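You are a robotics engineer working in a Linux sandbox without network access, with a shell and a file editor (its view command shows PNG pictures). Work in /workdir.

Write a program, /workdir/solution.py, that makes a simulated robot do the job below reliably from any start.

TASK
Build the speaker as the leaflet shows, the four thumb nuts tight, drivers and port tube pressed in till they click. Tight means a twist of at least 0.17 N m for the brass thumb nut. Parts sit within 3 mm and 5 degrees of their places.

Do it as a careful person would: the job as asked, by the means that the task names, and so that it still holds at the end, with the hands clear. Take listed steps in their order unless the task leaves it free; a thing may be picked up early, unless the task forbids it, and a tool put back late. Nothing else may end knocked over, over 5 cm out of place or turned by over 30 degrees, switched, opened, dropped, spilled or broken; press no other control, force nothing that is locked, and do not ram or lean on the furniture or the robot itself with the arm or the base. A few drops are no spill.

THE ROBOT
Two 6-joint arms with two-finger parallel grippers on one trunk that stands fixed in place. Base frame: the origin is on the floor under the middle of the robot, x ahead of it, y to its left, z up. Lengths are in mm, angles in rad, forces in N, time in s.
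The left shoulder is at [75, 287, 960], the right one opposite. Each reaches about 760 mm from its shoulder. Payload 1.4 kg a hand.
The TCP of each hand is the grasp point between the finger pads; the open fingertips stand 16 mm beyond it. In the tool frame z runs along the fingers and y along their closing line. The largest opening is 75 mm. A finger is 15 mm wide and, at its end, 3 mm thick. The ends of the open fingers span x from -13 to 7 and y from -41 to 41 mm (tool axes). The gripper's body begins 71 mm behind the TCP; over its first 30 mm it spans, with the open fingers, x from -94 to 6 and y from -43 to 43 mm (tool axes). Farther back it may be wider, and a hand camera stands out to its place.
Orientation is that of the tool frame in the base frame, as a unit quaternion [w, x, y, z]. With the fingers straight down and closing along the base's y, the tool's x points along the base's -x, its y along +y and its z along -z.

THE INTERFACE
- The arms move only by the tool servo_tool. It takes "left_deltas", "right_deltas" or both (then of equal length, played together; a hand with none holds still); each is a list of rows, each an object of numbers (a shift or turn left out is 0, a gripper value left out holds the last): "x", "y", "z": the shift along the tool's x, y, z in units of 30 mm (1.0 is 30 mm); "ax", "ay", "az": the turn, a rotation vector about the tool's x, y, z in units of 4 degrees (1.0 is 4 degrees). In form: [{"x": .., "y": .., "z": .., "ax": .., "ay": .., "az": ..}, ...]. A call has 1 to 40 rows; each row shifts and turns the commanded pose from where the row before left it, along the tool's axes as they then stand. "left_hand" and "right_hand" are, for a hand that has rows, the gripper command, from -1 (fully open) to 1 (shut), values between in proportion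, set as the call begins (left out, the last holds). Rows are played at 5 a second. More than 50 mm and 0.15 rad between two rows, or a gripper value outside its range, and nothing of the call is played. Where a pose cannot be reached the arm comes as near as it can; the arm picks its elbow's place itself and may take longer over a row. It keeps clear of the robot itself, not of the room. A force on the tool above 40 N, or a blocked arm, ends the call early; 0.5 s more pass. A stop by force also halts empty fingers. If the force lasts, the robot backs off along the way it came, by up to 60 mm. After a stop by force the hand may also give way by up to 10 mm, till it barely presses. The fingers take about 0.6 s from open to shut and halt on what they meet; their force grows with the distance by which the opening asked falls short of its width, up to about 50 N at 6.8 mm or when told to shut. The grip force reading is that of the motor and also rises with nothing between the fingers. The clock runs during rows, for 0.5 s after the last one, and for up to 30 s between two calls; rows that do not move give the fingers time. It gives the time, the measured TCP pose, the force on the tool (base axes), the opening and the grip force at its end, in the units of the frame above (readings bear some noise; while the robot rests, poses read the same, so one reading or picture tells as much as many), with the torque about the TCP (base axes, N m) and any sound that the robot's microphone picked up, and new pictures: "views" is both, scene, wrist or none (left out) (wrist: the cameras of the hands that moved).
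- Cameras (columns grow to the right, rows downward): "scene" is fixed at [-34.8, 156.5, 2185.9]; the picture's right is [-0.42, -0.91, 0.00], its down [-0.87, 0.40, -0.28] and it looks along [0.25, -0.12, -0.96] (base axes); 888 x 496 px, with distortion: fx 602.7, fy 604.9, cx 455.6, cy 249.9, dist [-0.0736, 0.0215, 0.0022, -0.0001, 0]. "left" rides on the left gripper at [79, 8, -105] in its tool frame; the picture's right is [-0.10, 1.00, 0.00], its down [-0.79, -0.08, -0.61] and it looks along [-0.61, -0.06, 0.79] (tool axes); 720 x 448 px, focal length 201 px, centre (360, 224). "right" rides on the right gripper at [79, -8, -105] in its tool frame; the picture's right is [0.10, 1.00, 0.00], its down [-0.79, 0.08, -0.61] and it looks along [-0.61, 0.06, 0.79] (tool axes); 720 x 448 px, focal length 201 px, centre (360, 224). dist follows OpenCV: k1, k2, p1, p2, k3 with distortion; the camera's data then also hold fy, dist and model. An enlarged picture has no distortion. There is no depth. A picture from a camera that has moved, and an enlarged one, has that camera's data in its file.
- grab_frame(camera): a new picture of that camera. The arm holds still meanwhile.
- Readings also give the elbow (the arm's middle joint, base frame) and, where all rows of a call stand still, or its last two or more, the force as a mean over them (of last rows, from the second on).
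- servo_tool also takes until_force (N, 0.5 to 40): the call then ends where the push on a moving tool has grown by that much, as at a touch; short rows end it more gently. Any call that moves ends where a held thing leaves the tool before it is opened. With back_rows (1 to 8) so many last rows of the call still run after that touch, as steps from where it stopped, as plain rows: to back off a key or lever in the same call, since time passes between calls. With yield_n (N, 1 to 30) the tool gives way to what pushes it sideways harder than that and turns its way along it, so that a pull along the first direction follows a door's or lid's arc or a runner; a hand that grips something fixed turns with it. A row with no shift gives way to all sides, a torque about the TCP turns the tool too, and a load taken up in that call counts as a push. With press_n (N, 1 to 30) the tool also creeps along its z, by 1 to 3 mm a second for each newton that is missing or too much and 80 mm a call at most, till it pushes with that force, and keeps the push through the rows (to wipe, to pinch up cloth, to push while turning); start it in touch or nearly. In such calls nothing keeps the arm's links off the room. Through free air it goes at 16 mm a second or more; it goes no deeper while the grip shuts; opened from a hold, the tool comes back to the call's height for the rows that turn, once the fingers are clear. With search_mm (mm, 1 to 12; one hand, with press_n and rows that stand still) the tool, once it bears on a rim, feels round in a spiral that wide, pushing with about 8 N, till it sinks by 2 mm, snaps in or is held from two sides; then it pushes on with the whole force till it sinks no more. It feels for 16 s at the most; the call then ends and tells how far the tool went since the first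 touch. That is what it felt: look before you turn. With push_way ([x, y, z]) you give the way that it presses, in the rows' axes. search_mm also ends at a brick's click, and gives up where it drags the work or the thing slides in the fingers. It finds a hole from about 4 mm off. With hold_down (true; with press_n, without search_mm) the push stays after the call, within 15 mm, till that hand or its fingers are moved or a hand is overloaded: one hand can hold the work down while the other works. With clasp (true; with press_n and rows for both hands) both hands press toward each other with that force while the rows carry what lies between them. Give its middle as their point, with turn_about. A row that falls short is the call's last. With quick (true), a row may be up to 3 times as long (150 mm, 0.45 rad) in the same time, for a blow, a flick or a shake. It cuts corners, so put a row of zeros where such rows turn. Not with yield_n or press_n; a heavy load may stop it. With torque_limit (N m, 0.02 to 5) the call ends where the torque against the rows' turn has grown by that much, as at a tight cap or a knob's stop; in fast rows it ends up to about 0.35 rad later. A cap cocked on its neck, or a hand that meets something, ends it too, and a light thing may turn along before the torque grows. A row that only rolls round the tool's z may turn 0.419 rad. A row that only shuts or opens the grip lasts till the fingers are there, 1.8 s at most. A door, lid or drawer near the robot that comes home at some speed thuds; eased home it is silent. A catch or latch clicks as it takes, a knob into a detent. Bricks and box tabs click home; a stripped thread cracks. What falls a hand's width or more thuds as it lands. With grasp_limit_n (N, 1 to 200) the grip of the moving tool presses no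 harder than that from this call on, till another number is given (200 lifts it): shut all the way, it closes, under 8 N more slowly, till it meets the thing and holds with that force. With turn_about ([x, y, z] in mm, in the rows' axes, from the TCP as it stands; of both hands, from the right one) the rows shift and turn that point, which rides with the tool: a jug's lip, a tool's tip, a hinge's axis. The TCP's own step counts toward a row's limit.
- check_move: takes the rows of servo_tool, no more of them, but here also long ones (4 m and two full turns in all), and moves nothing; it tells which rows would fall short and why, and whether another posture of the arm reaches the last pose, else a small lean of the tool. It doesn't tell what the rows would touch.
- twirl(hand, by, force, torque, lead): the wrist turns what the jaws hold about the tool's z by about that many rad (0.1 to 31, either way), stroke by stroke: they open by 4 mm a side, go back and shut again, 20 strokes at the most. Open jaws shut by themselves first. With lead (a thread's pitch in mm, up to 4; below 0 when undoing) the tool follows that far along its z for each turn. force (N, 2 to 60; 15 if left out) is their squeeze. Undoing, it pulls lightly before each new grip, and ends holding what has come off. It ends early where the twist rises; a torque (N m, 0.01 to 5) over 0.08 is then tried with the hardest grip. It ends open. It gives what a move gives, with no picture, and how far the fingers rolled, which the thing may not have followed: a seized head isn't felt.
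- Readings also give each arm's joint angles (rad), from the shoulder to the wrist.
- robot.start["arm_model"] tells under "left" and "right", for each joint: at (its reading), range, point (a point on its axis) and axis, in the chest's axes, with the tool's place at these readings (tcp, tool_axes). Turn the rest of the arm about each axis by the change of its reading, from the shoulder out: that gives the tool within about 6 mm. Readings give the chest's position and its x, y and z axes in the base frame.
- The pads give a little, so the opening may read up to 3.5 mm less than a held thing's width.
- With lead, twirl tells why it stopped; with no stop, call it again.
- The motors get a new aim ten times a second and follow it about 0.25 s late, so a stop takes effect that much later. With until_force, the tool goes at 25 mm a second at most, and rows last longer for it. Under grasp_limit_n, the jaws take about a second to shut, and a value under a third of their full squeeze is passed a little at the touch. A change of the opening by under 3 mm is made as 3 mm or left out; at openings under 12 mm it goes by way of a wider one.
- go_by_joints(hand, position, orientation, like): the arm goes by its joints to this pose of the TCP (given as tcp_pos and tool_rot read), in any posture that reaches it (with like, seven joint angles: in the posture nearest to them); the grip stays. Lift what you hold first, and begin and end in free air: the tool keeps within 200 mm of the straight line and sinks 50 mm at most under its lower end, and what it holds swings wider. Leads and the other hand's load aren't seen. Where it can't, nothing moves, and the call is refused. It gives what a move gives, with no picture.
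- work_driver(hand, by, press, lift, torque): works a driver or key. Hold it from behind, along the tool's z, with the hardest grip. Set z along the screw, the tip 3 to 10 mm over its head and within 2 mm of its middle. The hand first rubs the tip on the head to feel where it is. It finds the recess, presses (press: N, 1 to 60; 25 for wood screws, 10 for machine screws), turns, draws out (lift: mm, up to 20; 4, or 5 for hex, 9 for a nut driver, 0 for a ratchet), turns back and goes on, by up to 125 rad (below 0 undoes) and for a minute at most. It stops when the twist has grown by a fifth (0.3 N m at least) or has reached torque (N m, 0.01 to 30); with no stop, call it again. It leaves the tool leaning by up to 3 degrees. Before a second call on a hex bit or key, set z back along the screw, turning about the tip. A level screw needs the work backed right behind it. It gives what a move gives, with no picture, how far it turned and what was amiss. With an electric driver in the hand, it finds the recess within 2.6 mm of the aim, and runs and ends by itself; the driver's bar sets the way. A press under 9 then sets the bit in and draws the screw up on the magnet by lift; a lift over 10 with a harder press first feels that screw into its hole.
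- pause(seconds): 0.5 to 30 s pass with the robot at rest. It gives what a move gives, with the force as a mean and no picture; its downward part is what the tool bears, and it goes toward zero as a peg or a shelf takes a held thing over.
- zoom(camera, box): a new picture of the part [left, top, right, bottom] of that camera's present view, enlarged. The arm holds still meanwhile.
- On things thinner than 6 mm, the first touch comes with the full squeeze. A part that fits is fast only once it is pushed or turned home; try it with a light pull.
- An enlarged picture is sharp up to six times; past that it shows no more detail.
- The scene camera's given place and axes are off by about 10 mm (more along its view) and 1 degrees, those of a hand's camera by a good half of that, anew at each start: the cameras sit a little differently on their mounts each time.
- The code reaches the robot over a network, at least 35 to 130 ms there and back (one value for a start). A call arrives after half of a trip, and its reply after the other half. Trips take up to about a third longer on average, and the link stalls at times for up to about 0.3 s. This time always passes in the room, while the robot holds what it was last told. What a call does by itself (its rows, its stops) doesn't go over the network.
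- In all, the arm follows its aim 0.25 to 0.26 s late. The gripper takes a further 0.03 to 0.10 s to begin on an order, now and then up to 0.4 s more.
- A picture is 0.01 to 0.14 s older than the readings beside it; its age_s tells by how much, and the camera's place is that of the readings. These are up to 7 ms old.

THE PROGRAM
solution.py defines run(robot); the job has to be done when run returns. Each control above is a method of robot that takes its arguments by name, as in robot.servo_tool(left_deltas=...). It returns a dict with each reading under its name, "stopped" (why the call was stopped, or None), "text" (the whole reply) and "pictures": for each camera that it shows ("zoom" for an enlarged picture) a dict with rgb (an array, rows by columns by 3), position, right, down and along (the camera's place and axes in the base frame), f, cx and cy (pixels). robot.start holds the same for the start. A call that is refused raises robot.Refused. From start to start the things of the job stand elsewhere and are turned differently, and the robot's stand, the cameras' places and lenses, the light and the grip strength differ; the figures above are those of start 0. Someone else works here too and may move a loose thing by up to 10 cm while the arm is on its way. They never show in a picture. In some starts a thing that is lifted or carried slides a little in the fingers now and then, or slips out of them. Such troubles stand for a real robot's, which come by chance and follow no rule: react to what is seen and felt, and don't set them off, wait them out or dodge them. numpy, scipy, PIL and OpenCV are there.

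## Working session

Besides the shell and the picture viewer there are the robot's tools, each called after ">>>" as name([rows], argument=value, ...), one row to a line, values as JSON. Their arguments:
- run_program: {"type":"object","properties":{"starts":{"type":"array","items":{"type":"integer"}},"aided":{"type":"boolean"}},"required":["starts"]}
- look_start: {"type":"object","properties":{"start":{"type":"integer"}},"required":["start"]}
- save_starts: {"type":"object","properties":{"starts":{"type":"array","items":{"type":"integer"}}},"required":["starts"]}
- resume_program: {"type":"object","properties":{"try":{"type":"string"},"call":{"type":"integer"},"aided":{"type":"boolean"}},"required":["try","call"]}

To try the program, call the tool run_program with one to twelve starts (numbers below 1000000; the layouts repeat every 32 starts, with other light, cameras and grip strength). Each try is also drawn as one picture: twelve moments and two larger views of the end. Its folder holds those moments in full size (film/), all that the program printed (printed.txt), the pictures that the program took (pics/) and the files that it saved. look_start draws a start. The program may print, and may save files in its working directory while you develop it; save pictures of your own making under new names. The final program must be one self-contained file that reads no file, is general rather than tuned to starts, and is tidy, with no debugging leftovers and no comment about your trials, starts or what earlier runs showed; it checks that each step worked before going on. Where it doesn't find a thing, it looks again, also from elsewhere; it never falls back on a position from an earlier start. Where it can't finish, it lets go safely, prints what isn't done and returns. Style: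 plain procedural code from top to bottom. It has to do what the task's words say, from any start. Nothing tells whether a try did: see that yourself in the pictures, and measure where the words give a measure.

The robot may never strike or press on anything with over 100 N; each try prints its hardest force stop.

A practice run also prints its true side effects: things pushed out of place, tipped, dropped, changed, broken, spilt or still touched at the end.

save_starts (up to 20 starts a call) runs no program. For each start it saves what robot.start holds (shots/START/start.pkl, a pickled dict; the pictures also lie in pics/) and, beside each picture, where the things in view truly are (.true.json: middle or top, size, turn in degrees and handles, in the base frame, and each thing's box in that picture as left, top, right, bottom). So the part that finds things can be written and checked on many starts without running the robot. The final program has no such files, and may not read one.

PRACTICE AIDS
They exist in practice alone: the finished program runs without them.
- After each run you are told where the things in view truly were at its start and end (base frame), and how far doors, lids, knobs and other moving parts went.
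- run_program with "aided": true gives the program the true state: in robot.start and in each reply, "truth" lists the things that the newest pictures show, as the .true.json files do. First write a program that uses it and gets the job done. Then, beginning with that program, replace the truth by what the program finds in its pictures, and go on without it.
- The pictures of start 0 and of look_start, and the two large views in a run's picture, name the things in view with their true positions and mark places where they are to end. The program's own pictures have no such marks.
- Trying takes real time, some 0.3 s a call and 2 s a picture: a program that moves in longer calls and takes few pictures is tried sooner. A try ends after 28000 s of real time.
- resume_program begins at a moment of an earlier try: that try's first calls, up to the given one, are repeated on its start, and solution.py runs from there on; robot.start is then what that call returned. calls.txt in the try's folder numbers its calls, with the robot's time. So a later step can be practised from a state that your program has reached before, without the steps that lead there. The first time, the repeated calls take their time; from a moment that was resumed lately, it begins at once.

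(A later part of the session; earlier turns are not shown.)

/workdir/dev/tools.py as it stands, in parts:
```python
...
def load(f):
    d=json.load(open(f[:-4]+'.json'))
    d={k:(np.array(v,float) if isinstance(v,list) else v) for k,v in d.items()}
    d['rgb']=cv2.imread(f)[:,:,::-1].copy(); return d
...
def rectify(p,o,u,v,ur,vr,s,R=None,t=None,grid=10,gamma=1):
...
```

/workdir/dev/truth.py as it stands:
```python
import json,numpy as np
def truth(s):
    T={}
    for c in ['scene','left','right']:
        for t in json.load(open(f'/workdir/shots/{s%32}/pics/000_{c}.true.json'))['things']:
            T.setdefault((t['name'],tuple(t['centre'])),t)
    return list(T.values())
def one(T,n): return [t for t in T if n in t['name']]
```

View /workdir/dev/a.png

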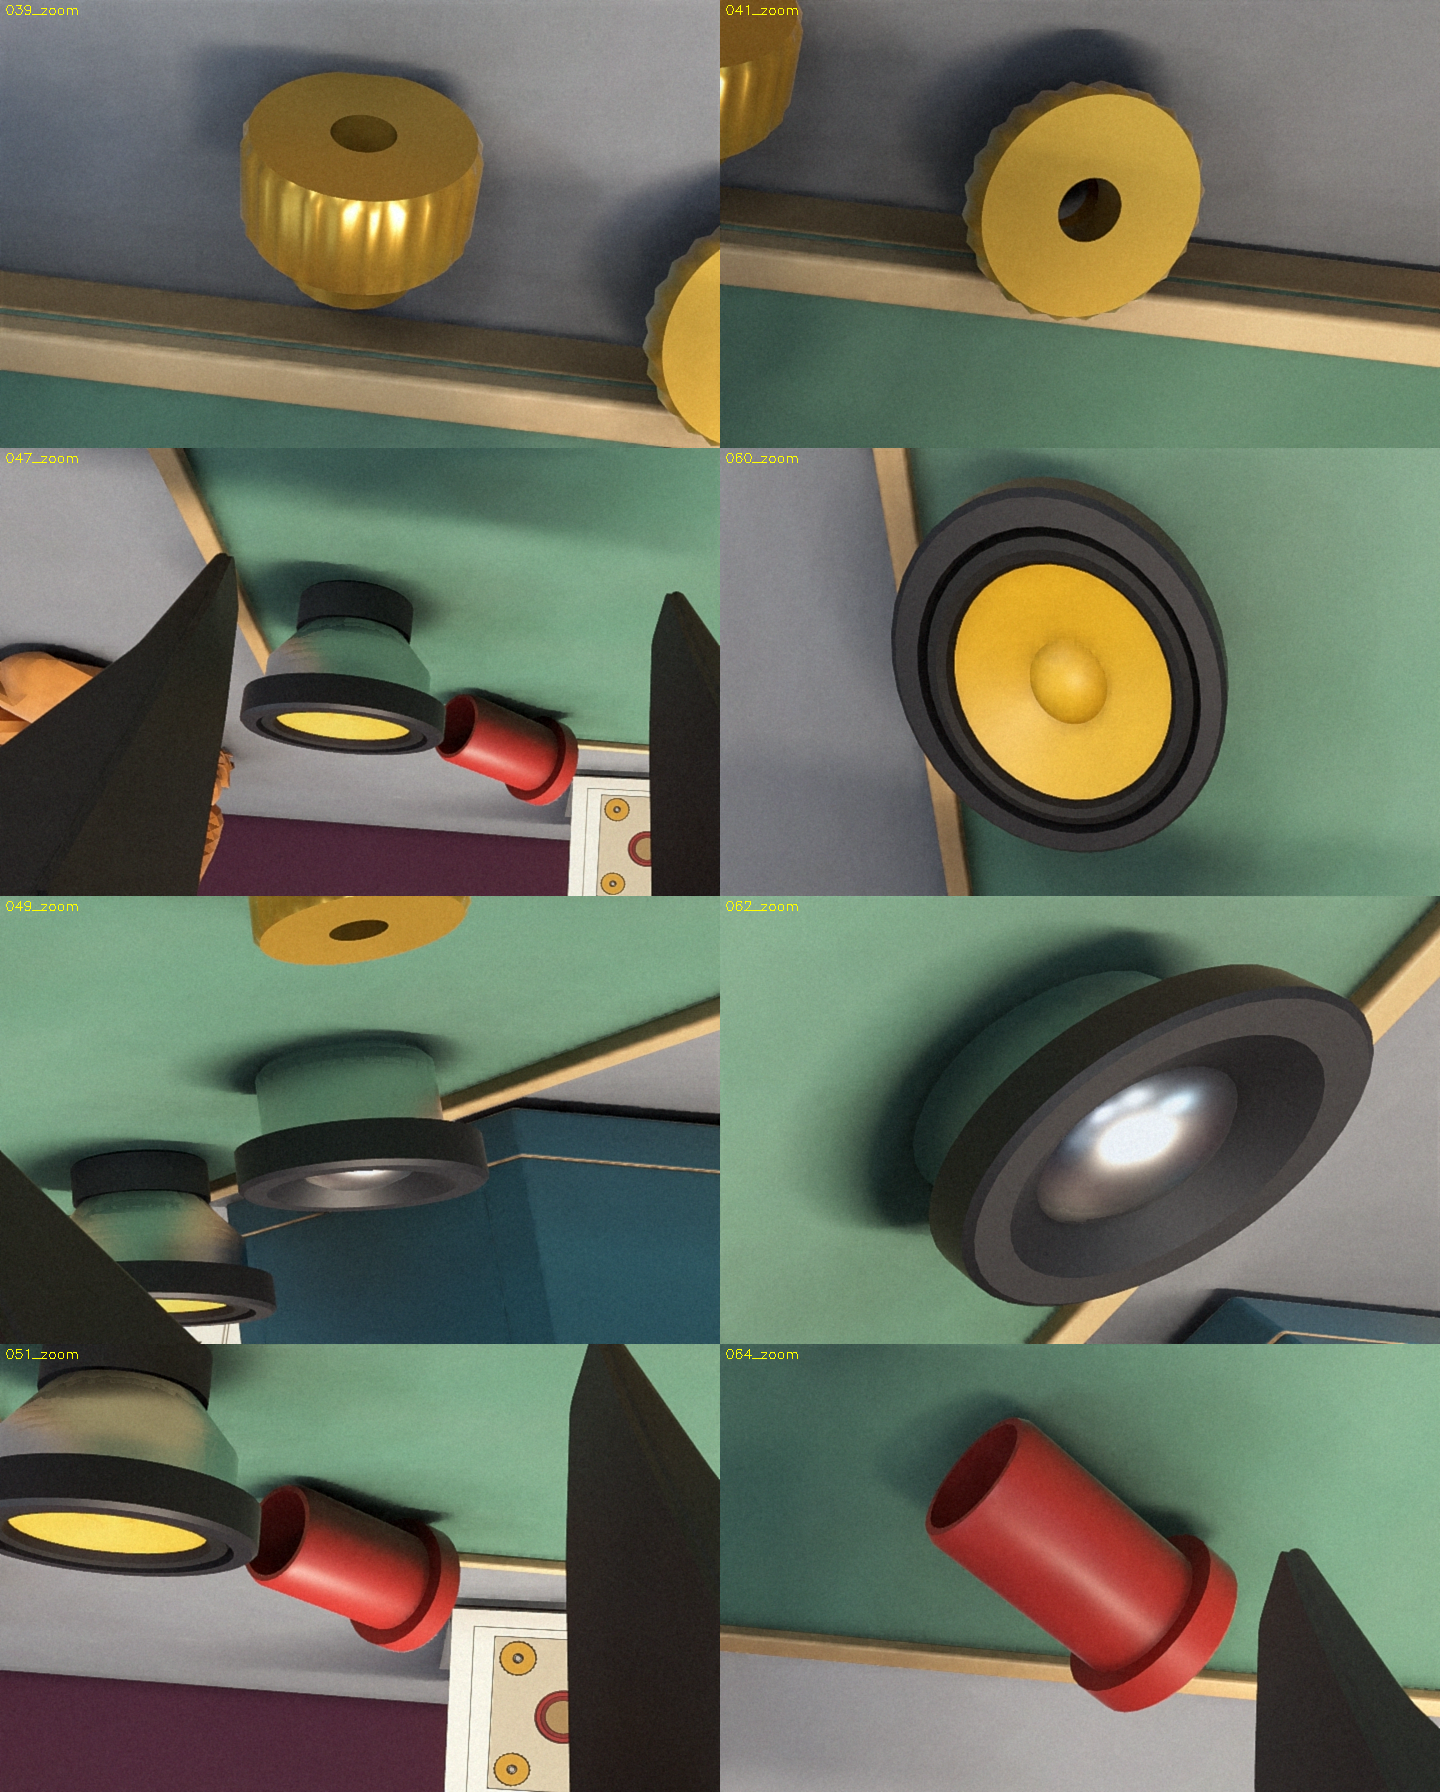

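```bash
cd /workdir/dev; cat > t.py <<'E'
import pickle,numpy as np
from truth import *
np.set_printoptions(precision=3,suppress=True,linewidth=200)
s=pickle.load(open('../shots/0/start.pkl','rb'))
print([k for k in s])
for h in ('left',):
    m=s['arm_model'][h]
    for k in m: print(k,np.array(m[k]).tolist())
for i in range(32):
    T=truth(i); f=lambda n,y=True:' '.join('%d,%d'%tuple(t['centre'][:2])+(('/%d'%t['yaw']) if y else '')+(('t%d'%t['tilt']) if t['tilt']>3 and n!='tube' else '') for t in one(T,n))
    print(i,'C',f('speaker cab'),'LB',f('cabinet parts'),'RB',f('driver parts'),'X',f('cross'),'P',f('pad'),'Br',f('brace',0),'Ba',f('baffle',0),'W',f('woofer',0),'Tw',f('tweet',0),'Tu',f('tube'),'N',f('nut',0))
E
python3 t.py; ls -la --time-style=full-iso ../runs/010_start4/pics | sed -n '5p;$p'; ls -la --time-style=full-iso ../runs/010_start17/pics | sed -n '5p;$p'
```

```text
['stopped', 'text', 'time_s', 'left_tcp_pos', 'left_tool_rot', 'left_force', 'left_wrist_torque', 'left_width', 'left_grasp_force', 'left_joint angles', 'left_elbow', 'right_tcp_pos', 'right_tool_rot', 'right_force', 'right_wrist_torque', 'right_width', 'right_grasp_force', 'right_joint angles', 'right_elbow', 'chest position', 'chest axes', 'pictures', 'arm_model']
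at [0.72833, 0.2227, 0.0, 1.42489, 1.49138, 1.56434, 0.72466]
range [[-2.58309, 3.01942], [-1.53589, 2.05949], [0.0, 0.0], [0.03491, 3.05433], [-1.53589, 1.53589], [0.03491, 3.10669], [-2.05949, 2.05949]]
point [[60.0, 300.0, -40.9], [74.9, 286.7, 0.0], [74.9, 286.7, 0.0], [118.4, 247.9, 257.5], [304.2, 82.2, 298.5], [333.8, 55.8, 224.6], [304.3, 81.9, 189.2]]
axis [[0.0, 0.0, -1.0], [0.6656, 0.7463, 0.0], [0.0, 0.0, 0.0], [0.6656, 0.7463, 0.0], [0.6656, 0.7463, 0.0], [0.7463, -0.6656, 0.0026], [0.0023, 0.0065, 1.0]]
slides [False, False, False, False, False, False, False]
tcp [260.0, 81.2, 58.3]
tool_axes [[-1.0, 0.0036, 0.0023], [0.0036, 1.0, -0.0065], [-0.0023, -0.0065, -1.0]]
0 C 454,78/-23 LB 436,363/-93 RB 445,-212/-90 X 404,330/-93 P 304,425/-1 333,296/-48 Br 410,450 Ba 524,359 W 582,-135 354,-269 Tw 392,-106 Tu 560,-326/170 N 493,-85 510,-184 384,-332 445,-208
1 C 419,-57/-95 LB 431,281/-85 RB 450,-388/-93 X 419,215/160t10 P 313,356/-77 319,261/80 Br 393,363 Ba 518,289 W 506,-288 356,-392 Tw 553,-184 Tu 561,-492/138 N 322,-258 407,-298 424,-510 579,-409
2 C 430,79/173 LB 442,392/-93 RB 444,-285/-95 X 399,278/77t5 P 328,494/135 324,376/171 Br 416,478 Ba 530,388 W 521,-181 320,-379 Tw 472,-67 Tu 521,-327/30 N 376,-181 437,-177 369,-304 561,-272
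3 C 411,36/30 LB 445,344/-90 RB 440,-324/-92 X 431,254/18 P 336,420/112 349,327/-27 Br 415,429 Ba 533,344 W 312,-216 316,-394 Tw 543,-280 Tu 461,-339/-42 N 473,-199 424,-144 360,-321 610,-331t30
4 C 375,25/177 LB 368,341/-91 RB 404,-316/-90 X 338,306/-91 P 257,382/-49 264,265/164 Br 339,426 Ba 456,340 W 523,-246 371,-343 Tw 393,-202 Tu 475,-360/-180 N 269,-127 331,-222 286,-435 385,-420
5 C 321,-102/96 LB 404,212/-89 RB 395,-412/-90 X 352,207/-92t11 P 293,270/1 283,188/174 Br 373,296 Ba 492,214 W 578,-365 353,-510 Tw 359,-378 Tu 471,-530/-67 N 271,-312 324,-322 249,-356 214,-537t90
6 C 492,19/-91 LB 433,327/-90 RB 447,-329/-86 X 420,221/-88t4 P 322,361/-44 328,297/-90 Br 402,412 Ba 521,328 W 629,-257 428,-316 Tw 380,-229 Tu 574,-438/-96 N 602,-159t90 348,-118 302,-325 498,-314
7 C 508,-43/-92 LB 435,276/-91 RB  X 423,239/3 P 326,337/-1 324,217/-1 Br 406,361 Ba 523,275 W 559,-290 474,-394 Tw 440,-262 Tu 567,-462/-161 N 414,-180 326,-200 378,-420 354,-478
8 C 493,88/-173 LB 484,389/-86 RB 506,-262/-90 X 431,221/14t14 P 368,488/-114 362,349/96 Br 448,471 Ba 572,395 W 585,-146 510,-253 Tw 390,-69 Tu 484,-355/-119 N 527,-71 481,-170 652,-296 591,-251
9 C 454,-93/-92 LB 443,235/-93 RB 445,-412/-90 X 416,167/-144t8 P 344,323/100 330,181/-3 Br 417,322 Ba 530,231 W 425,-302 426,-528 Tw 584,-210 Tu 491,-404/-90 N 281,-218 626,-367 529,-445 568,-389
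10 C 385,-101/13 LB 385,190/-89 RB 395,-412/-90 X 347,180/49t10 P 262,209/84 264,86/91 Br 353,275 Ba 473,192 W 508,-352 410,-504 Tw 290,-317 Tu 287,-395/-150 N 547,-233 338,-233 287,-535 407,-412
11 C 507,21/160 LB 539,323/-91 RB 545,-262/-90 X 518,280/157 P 434,371/-15 428,296/-144 Br 511,409 Ba 627,321 W 635,-182 578,-363 Tw 478,-152 Tu 430,-344/49 N 473,-221 415,-209 376,-410 655,-371
12 C 453,32/-7 LB 418,331/-89 RB 433,-321/-88 X 381,251/-179 P 306,344/-96 299,261/-44 Br 387,416 Ba 506,332 W 568,-282 493,-379 Tw 373,-131 Tu 457,-441/53 N 443,-244 287,-344 455,-305
13 C 510,67/-81 LB 445,382/-90 RB 430,-262/-91 X 352,218/-14t13 P 320,476/86 346,343/-171 Br 415,467 Ba 533,382 W 568,-214 386,-362 Tw 369,-215 Tu 553,-306/-119 N 504,-141 371,-52 379,-290 305,-383
14 C 407,132/153 LB 389,428/-94 RB 395,-212/-90 X 357,395/-94 P 282,475/65 278,342/158 Br 365,514 Ba 477,421 W 302,-166 514,-217 Tw 441,-118 Tu 527,-292/-74 N 324,-96 332,-52 496,-362t27 456,-302
15 C 581,53/-89 LB 490,377/-86 RB 495,-262/-90 X 476,262/-141t4 P 365,445/124 389,374/-106 Br 453,460 Ba 577,384 W 585,-155 502,-363 Tw 499,-161 Tu 604,-304/144 N 415,-224 398,-62 314,-290t90 325,-242t29
16 C 426,-41/22 LB 426,282/-88 RB 442,-372/-91 X 412,207/56t8 P 314,338/2 329,191/141 Br 393,366 Ba 514,285 W 454,-305 427,-427 Tw 332,-277 Tu 552,-374/-46 N 559,-203 452,-213 484,-475 421,-369
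17 C 379,-23/-79 LB 430,295/-90 RB  X 402,231/-119t9 P 320,309/-102 320,236/0 Br 401,381 Ba 518,295 W 554,-257 505,-367 Tw 456,-297 Tu 358,-393/-8 N 533,-150 367,-278 300,-290 574,-443
18 C 389,115/9 LB 396,387/-89 RB 395,-262/-90 X 365,265/-31t5 P 278,418/-91 288,325/1 Br 364,472 Ba 484,389 W 410,-145 364,-375 Tw 531,-103 Tu 528,-369/10 N 343,-191 262,-102 329,-308 289,-379
19 C 479,52/164 LB 495,382/-90 RB 495,-262/-90 X 405,228/48t14 P 381,467/96 397,393/-172 Br 465,467 Ba 583,382 W 624,-101 535,-348 Tw 670,-192 Tu 476,-237/167 N 573,-226 469,-181 639,-361 456,-313
20 C 378,-33/-14 LB 373,331/-92 RB 382,-333/-89 X 333,260/76t9 P 276,350/-169 261,275/-2 Br 346,417 Ba 461,327 W 513,-231 350,-374 Tw 423,-230 Tu 475,-331/73 N 273,-269 319,-208 317,-455 489,-401
21 C 370,-79/-178 LB 383,162/-92 RB 395,-412/-90 X 355,94/-108t9 P 275,226/-2 278,92/149 Br 356,248 Ba 471,158 W 522,-359 325,-494 Tw 512,-216 Tu 377,-400/-14 N 300,-286 364,-220 518,-465 248,-297
22 C 425,101/-5 LB 439,399/-97 RB 441,-215/-89 X 381,337/-177t10 P 342,514/-31 330,403/84 Br 419,487 Ba 526,389 W 560,-152 442,-275 Tw 335,-17 Tu 550,-244/164 N 417,-121 454,-179 536,-334 304,-283
23 C 470,-86/-93 LB 439,226/-89 RB 443,-412/-90 X 404,159/-59t9 P 326,266/84 330,164/1 Br 407,310 Ba 527,227 W 337,-202 445,-522 Tw 435,-296 Tu 569,-520/-78 N 628,-332 507,-313 273,-427t27 417,-398
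24 C 538,-33/-174 LB 545,232/-90 RB 552,-434/-91 X 526,158/-2t9 P 444,337/-127 445,204/-39 Br 515,317 Ba 633,232 W 581,-198 653,-492 Tw 451,-245 Tu 560,-425/-11 N 511,-256 534,-357 486,-538 610,-409
25 C 492,-15/-96 LB 544,297/-91 RB 545,-362/-90 X 515,215/121t7 P 427,396/104 448,243/-1 Br 515,383 Ba 632,296 W 635,-282 572,-420 Tw 483,-307 Tu 508,-415/10 N 719,-288 709,-175 404,-324 414,-398
26 C 454,-67/163 LB 445,227/-89 RB 445,-412/-90 X 423,126/111 P 334,286/1 328,138/-151 Br 414,312 Ba 533,228 W 577,-339 329,-436 Tw 554,-226 Tu 307,-518/149 N 392,-250 310,-372 275,-291t28 428,-437
27 C 419,-48/-169 LB 454,235/-91 RB 441,-411/-88 X 409,115/-144t5 P 328,314/-167 342,178/-1 Br 426,321 Ba 542,233 W 562,-304 308,-463 Tw 382,-298 Tu 564,-513/-106 N 468,-300 373,-374 615,-442 368,-538
28 C 432,127/-2 LB 439,376/-93 RB 445,-262/-90 X 390,287/129 P 335,374/-109 318,305/-177 Br 414,462 Ba 527,371 W 558,-182 342,-373 Tw 480,-176 Tu 512,-281/-106 N 310,-186 340,-227 275,-275t30 425,-242
29 C 470,117/86 LB 386,444/-91 RB 395,-212/-90 X 357,308/92 P 271,538/135 273,339/0 Br 357,529 Ba 474,443 W 338,-18 414,-314 Tw 359,-157 Tu 506,-180/151 N 480,-51t90 419,-128 252,-188 330,-319
30 C 439,10/-99 LB 395,332/-90 RB 395,-312/-90 X 365,297/-90 P 293,373/160 298,214/92 Br 365,417 Ba 483,332 W 301,-131 419,-428 Tw 291,-214 Tu 420,-310/-129 N 509,-261 436,-198 490,-306 340,-337
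31 C 420,68/-42 LB 442,372/-89 RB 428,-281/-88 X 411,263/130t4 P 337,388/97 319,307/100 Br 410,456 Ba 530,374 W 515,-198 447,-376 Tw 386,-173 Tu 527,-356/145 N 627,-227 576,-114 408,-277 525,-253
-rw-r--r-- 1 agent agent 463179 1970-01-01 00:00:00.000000000 +0000 000_left.png
-rw-r--r-- 1 agent agent 442391 1970-01-01 00:00:00.000000000 +0000 170_zoom.png
-rw-r--r-- 1 agent agent 399611 1970-01-01 00:00:00.000000000 +0000 000_left.png
-rw-r--r-- 1 agent agent 379300 1970-01-01 00:00:00.000000000 +0000 170_zoom.png
```

View /workdir/dev/sheet8.png

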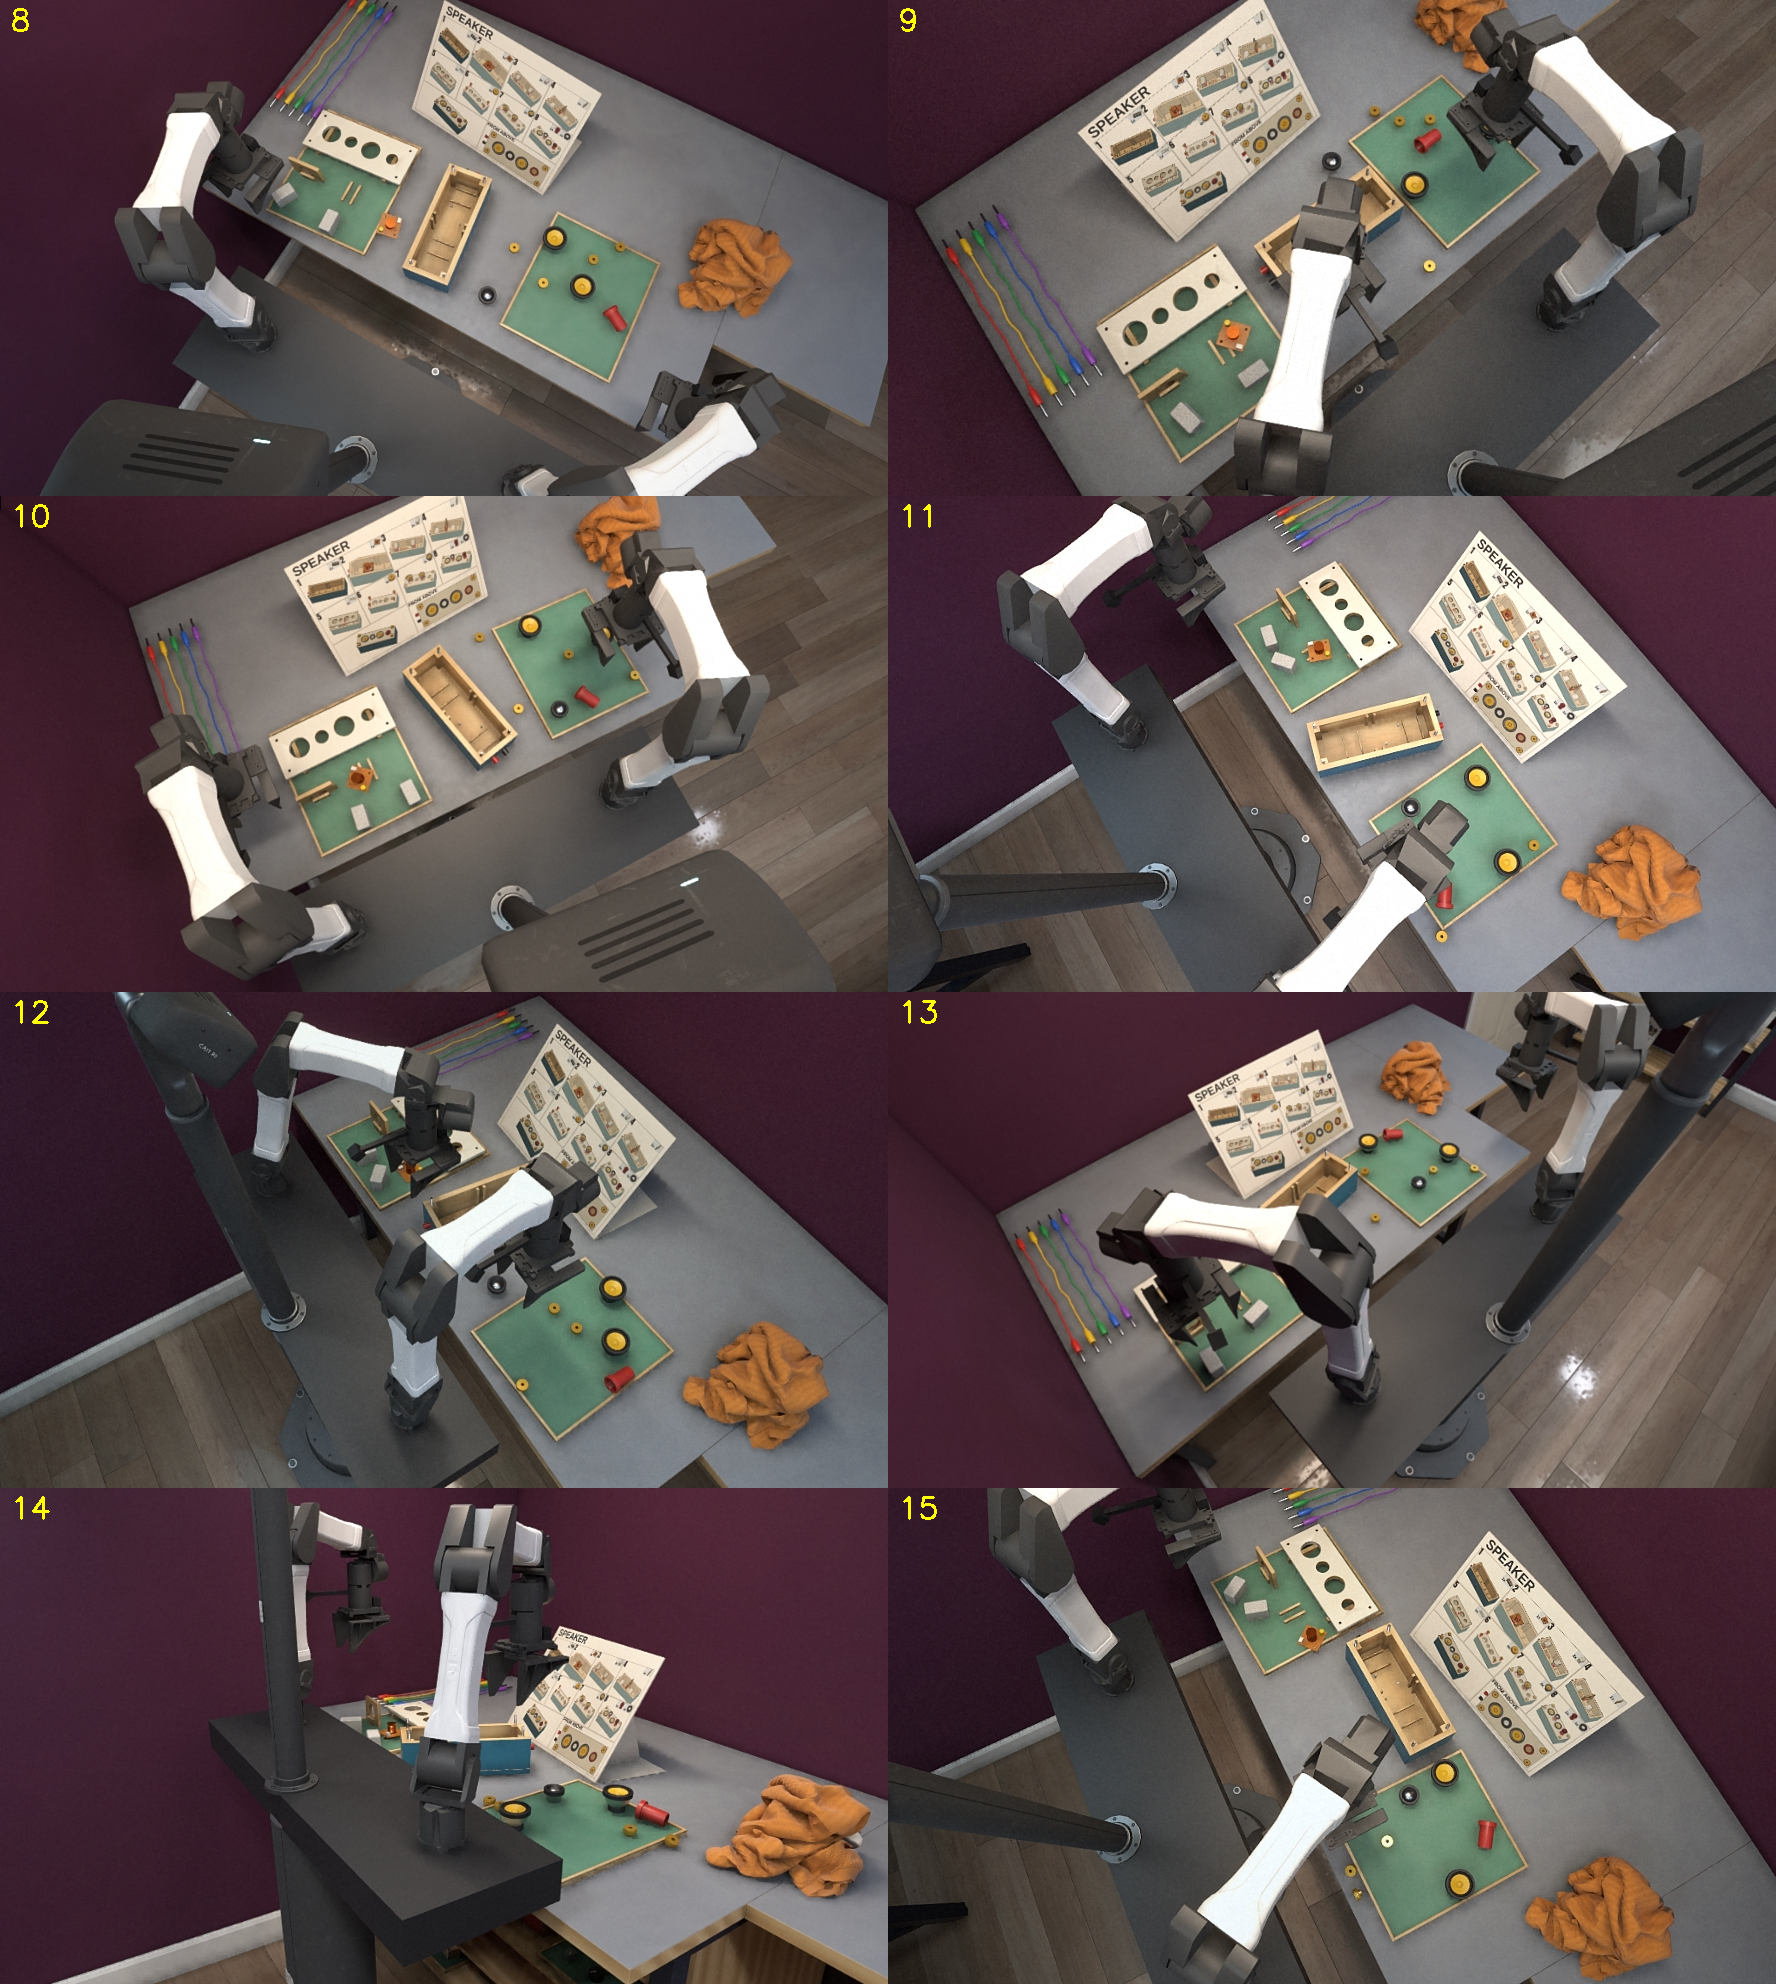

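```bash
cd /workdir/dev; cat > t.py <<'E'
import pickle,numpy as np,cv2
from truth import *
from tools import *
def scene(i):
    p=pickle.load(open(f'../shots/{i}/start.pkl','rb'))['pictures']['scene']
    K=np.array([[p['f'],0,p['cx']],[0,p.get('fy',p['f']),p['cy']],[0,0,1]])
    p=dict(p); p['rgb']=cv2.undistort(p['rgb'],K,np.array(p['dist'],float),None,np.array([[p['f'],0,p['cx']],[0,p['f'],p['cy']],[0,0,1]])); p['position']=np.array(p['position']); return p
ims=[]
for i,z in ((8,740),(10,740),(11,740),(15,740),(8,893),(15,893)):
    ims.append(rectify(scene(i),[0,0,z],[0,-1,0],[1,0,0],(-700,700),(-50,950),0.6,grid=100))
cv2.imwrite('a.png',np.vstack([np.hstack(ims[i:i+2]) for i in (0,2,4)]))
c=np.array([np.r_[pickle.load(open(f'../shots/{i}/start.pkl','rb'))['chest position']] for i in range(32)]); print(c.mean(0),c.std(0))
for i in range(0,32,3):
    s=pickle.load(open(f'../shots/{i}/start.pkl','rb')); print(i,s['left_tcp_pos'],s['left_tool_rot'],s['right_tcp_pos'],s['right_tool_rot'],s['pictures']['left']['f'],s['pictures']['left'].get('dist'))
print([ (t['name'],t['centre'],t['size'],t['yaw']) for t in truth(8) if not any(k in t['name'] for k in ('nut','pad','woof'))])
E
python3 t.py
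```

```text
[ -0.02   0.01 960.01] [0.08 0.08 0.1 ]
0 [259.9, 81.5, 1018.4] [-0.001, 0.002, 1.0, -0.003] [246.7, -475.4, 1006.8] [0.0, 0.001, 1.0, -0.008] 200.9 None
3 [285.1, 428.4, 984.3] [0.0, -0.001, 1.0, 0.007] [315.0, -239.5, 1022.9] [0.002, 0.0, 1.0, -0.003] 200.9 None
6 [263.8, 69.1, 986.5] [-0.001, 0.002, 1.0, -0.001] [300.4, -256.8, 986.2] [0.002, 0.0, 1.0, -0.002] 200.9 None
9 [272.8, -0.9, 987.2] [0.0, 0.002, 1.0, -0.004] [321.8, -371.6, 986.0] [-0.001, -0.003, 1.0, -0.002] 200.9 None
12 [267.2, 60.1, 987.7] [0.003, 0.001, 1.0, -0.001] [297.4, -260.6, 1027.3] [0.002, -0.001, 1.0, -0.002] 200.9 None
15 [272.5, 446.4, 985.9] [0.001, -0.001, 1.0, 0.008] [301.8, -141.6, 987.3] [0.0, -0.003, 1.0, 0.003] 200.9 None
18 [272.5, 447.1, 985.3] [0.001, -0.001, 1.0, 0.008] [285.3, -173.1, 987.5] [0.0, 0.0, 1.0, 0.003] 200.9 None
21 [272.1, 7.6, 987.1] [-0.001, 0.001, 1.0, 0.006] [251.4, -303.0, 986.9] [0.002, -0.004, 1.0, 0.002] 200.9 None
24 [298.8, 401.3, 985.5] [-0.001, -0.001, 1.0, 0.005] [210.4, -512.9, 988.2] [0.002, 0.001, 1.0, -0.006] 200.9 None
27 [304.4, 386.0, 986.1] [-0.003, -0.001, 1.0, 0.005] [277.7, -280.5, 986.7] [0.0, 0.0, 1.0, -0.002] 200.9 None
30 [263.2, 69.9, 986.4] [-0.002, 0.003, 1.0, -0.002] [293.6, -158.2, 986.5] [0.001, -0.002, 1.0, 0.003] 200.9 None
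[('speaker cabinet', [493.0, 88.0, 794.0], [296.0, 110.0, 109.0], -173.0), ('crossover', [431.0, 221.0, 761.0], [54.0, 52.0, 28.0], 14.0), ('window brace', [448.0, 471.0, 782.0], [84.0, 9.0, 68.0], -86.0), ('speaker baffle', [572.0, 395.0, 768.0], [280.0, 110.0, 12.0], -86.0), ('tweeter', [390.0, -69.0, 753.0], [42.0, 42.0, 27.0], -114.0), ('port tube', [484.0, -355.0, 765.0], [38.0, 38.0, 54.0], -119.0), ('cabinet parts board', [484.0, 389.0, 753.0], [280.0, 320.0, 26.0], -86.0), ('driver parts board', [506.0, -262.0, 746.0], [280.0, 320.0, 12.0], -90.0)]
```

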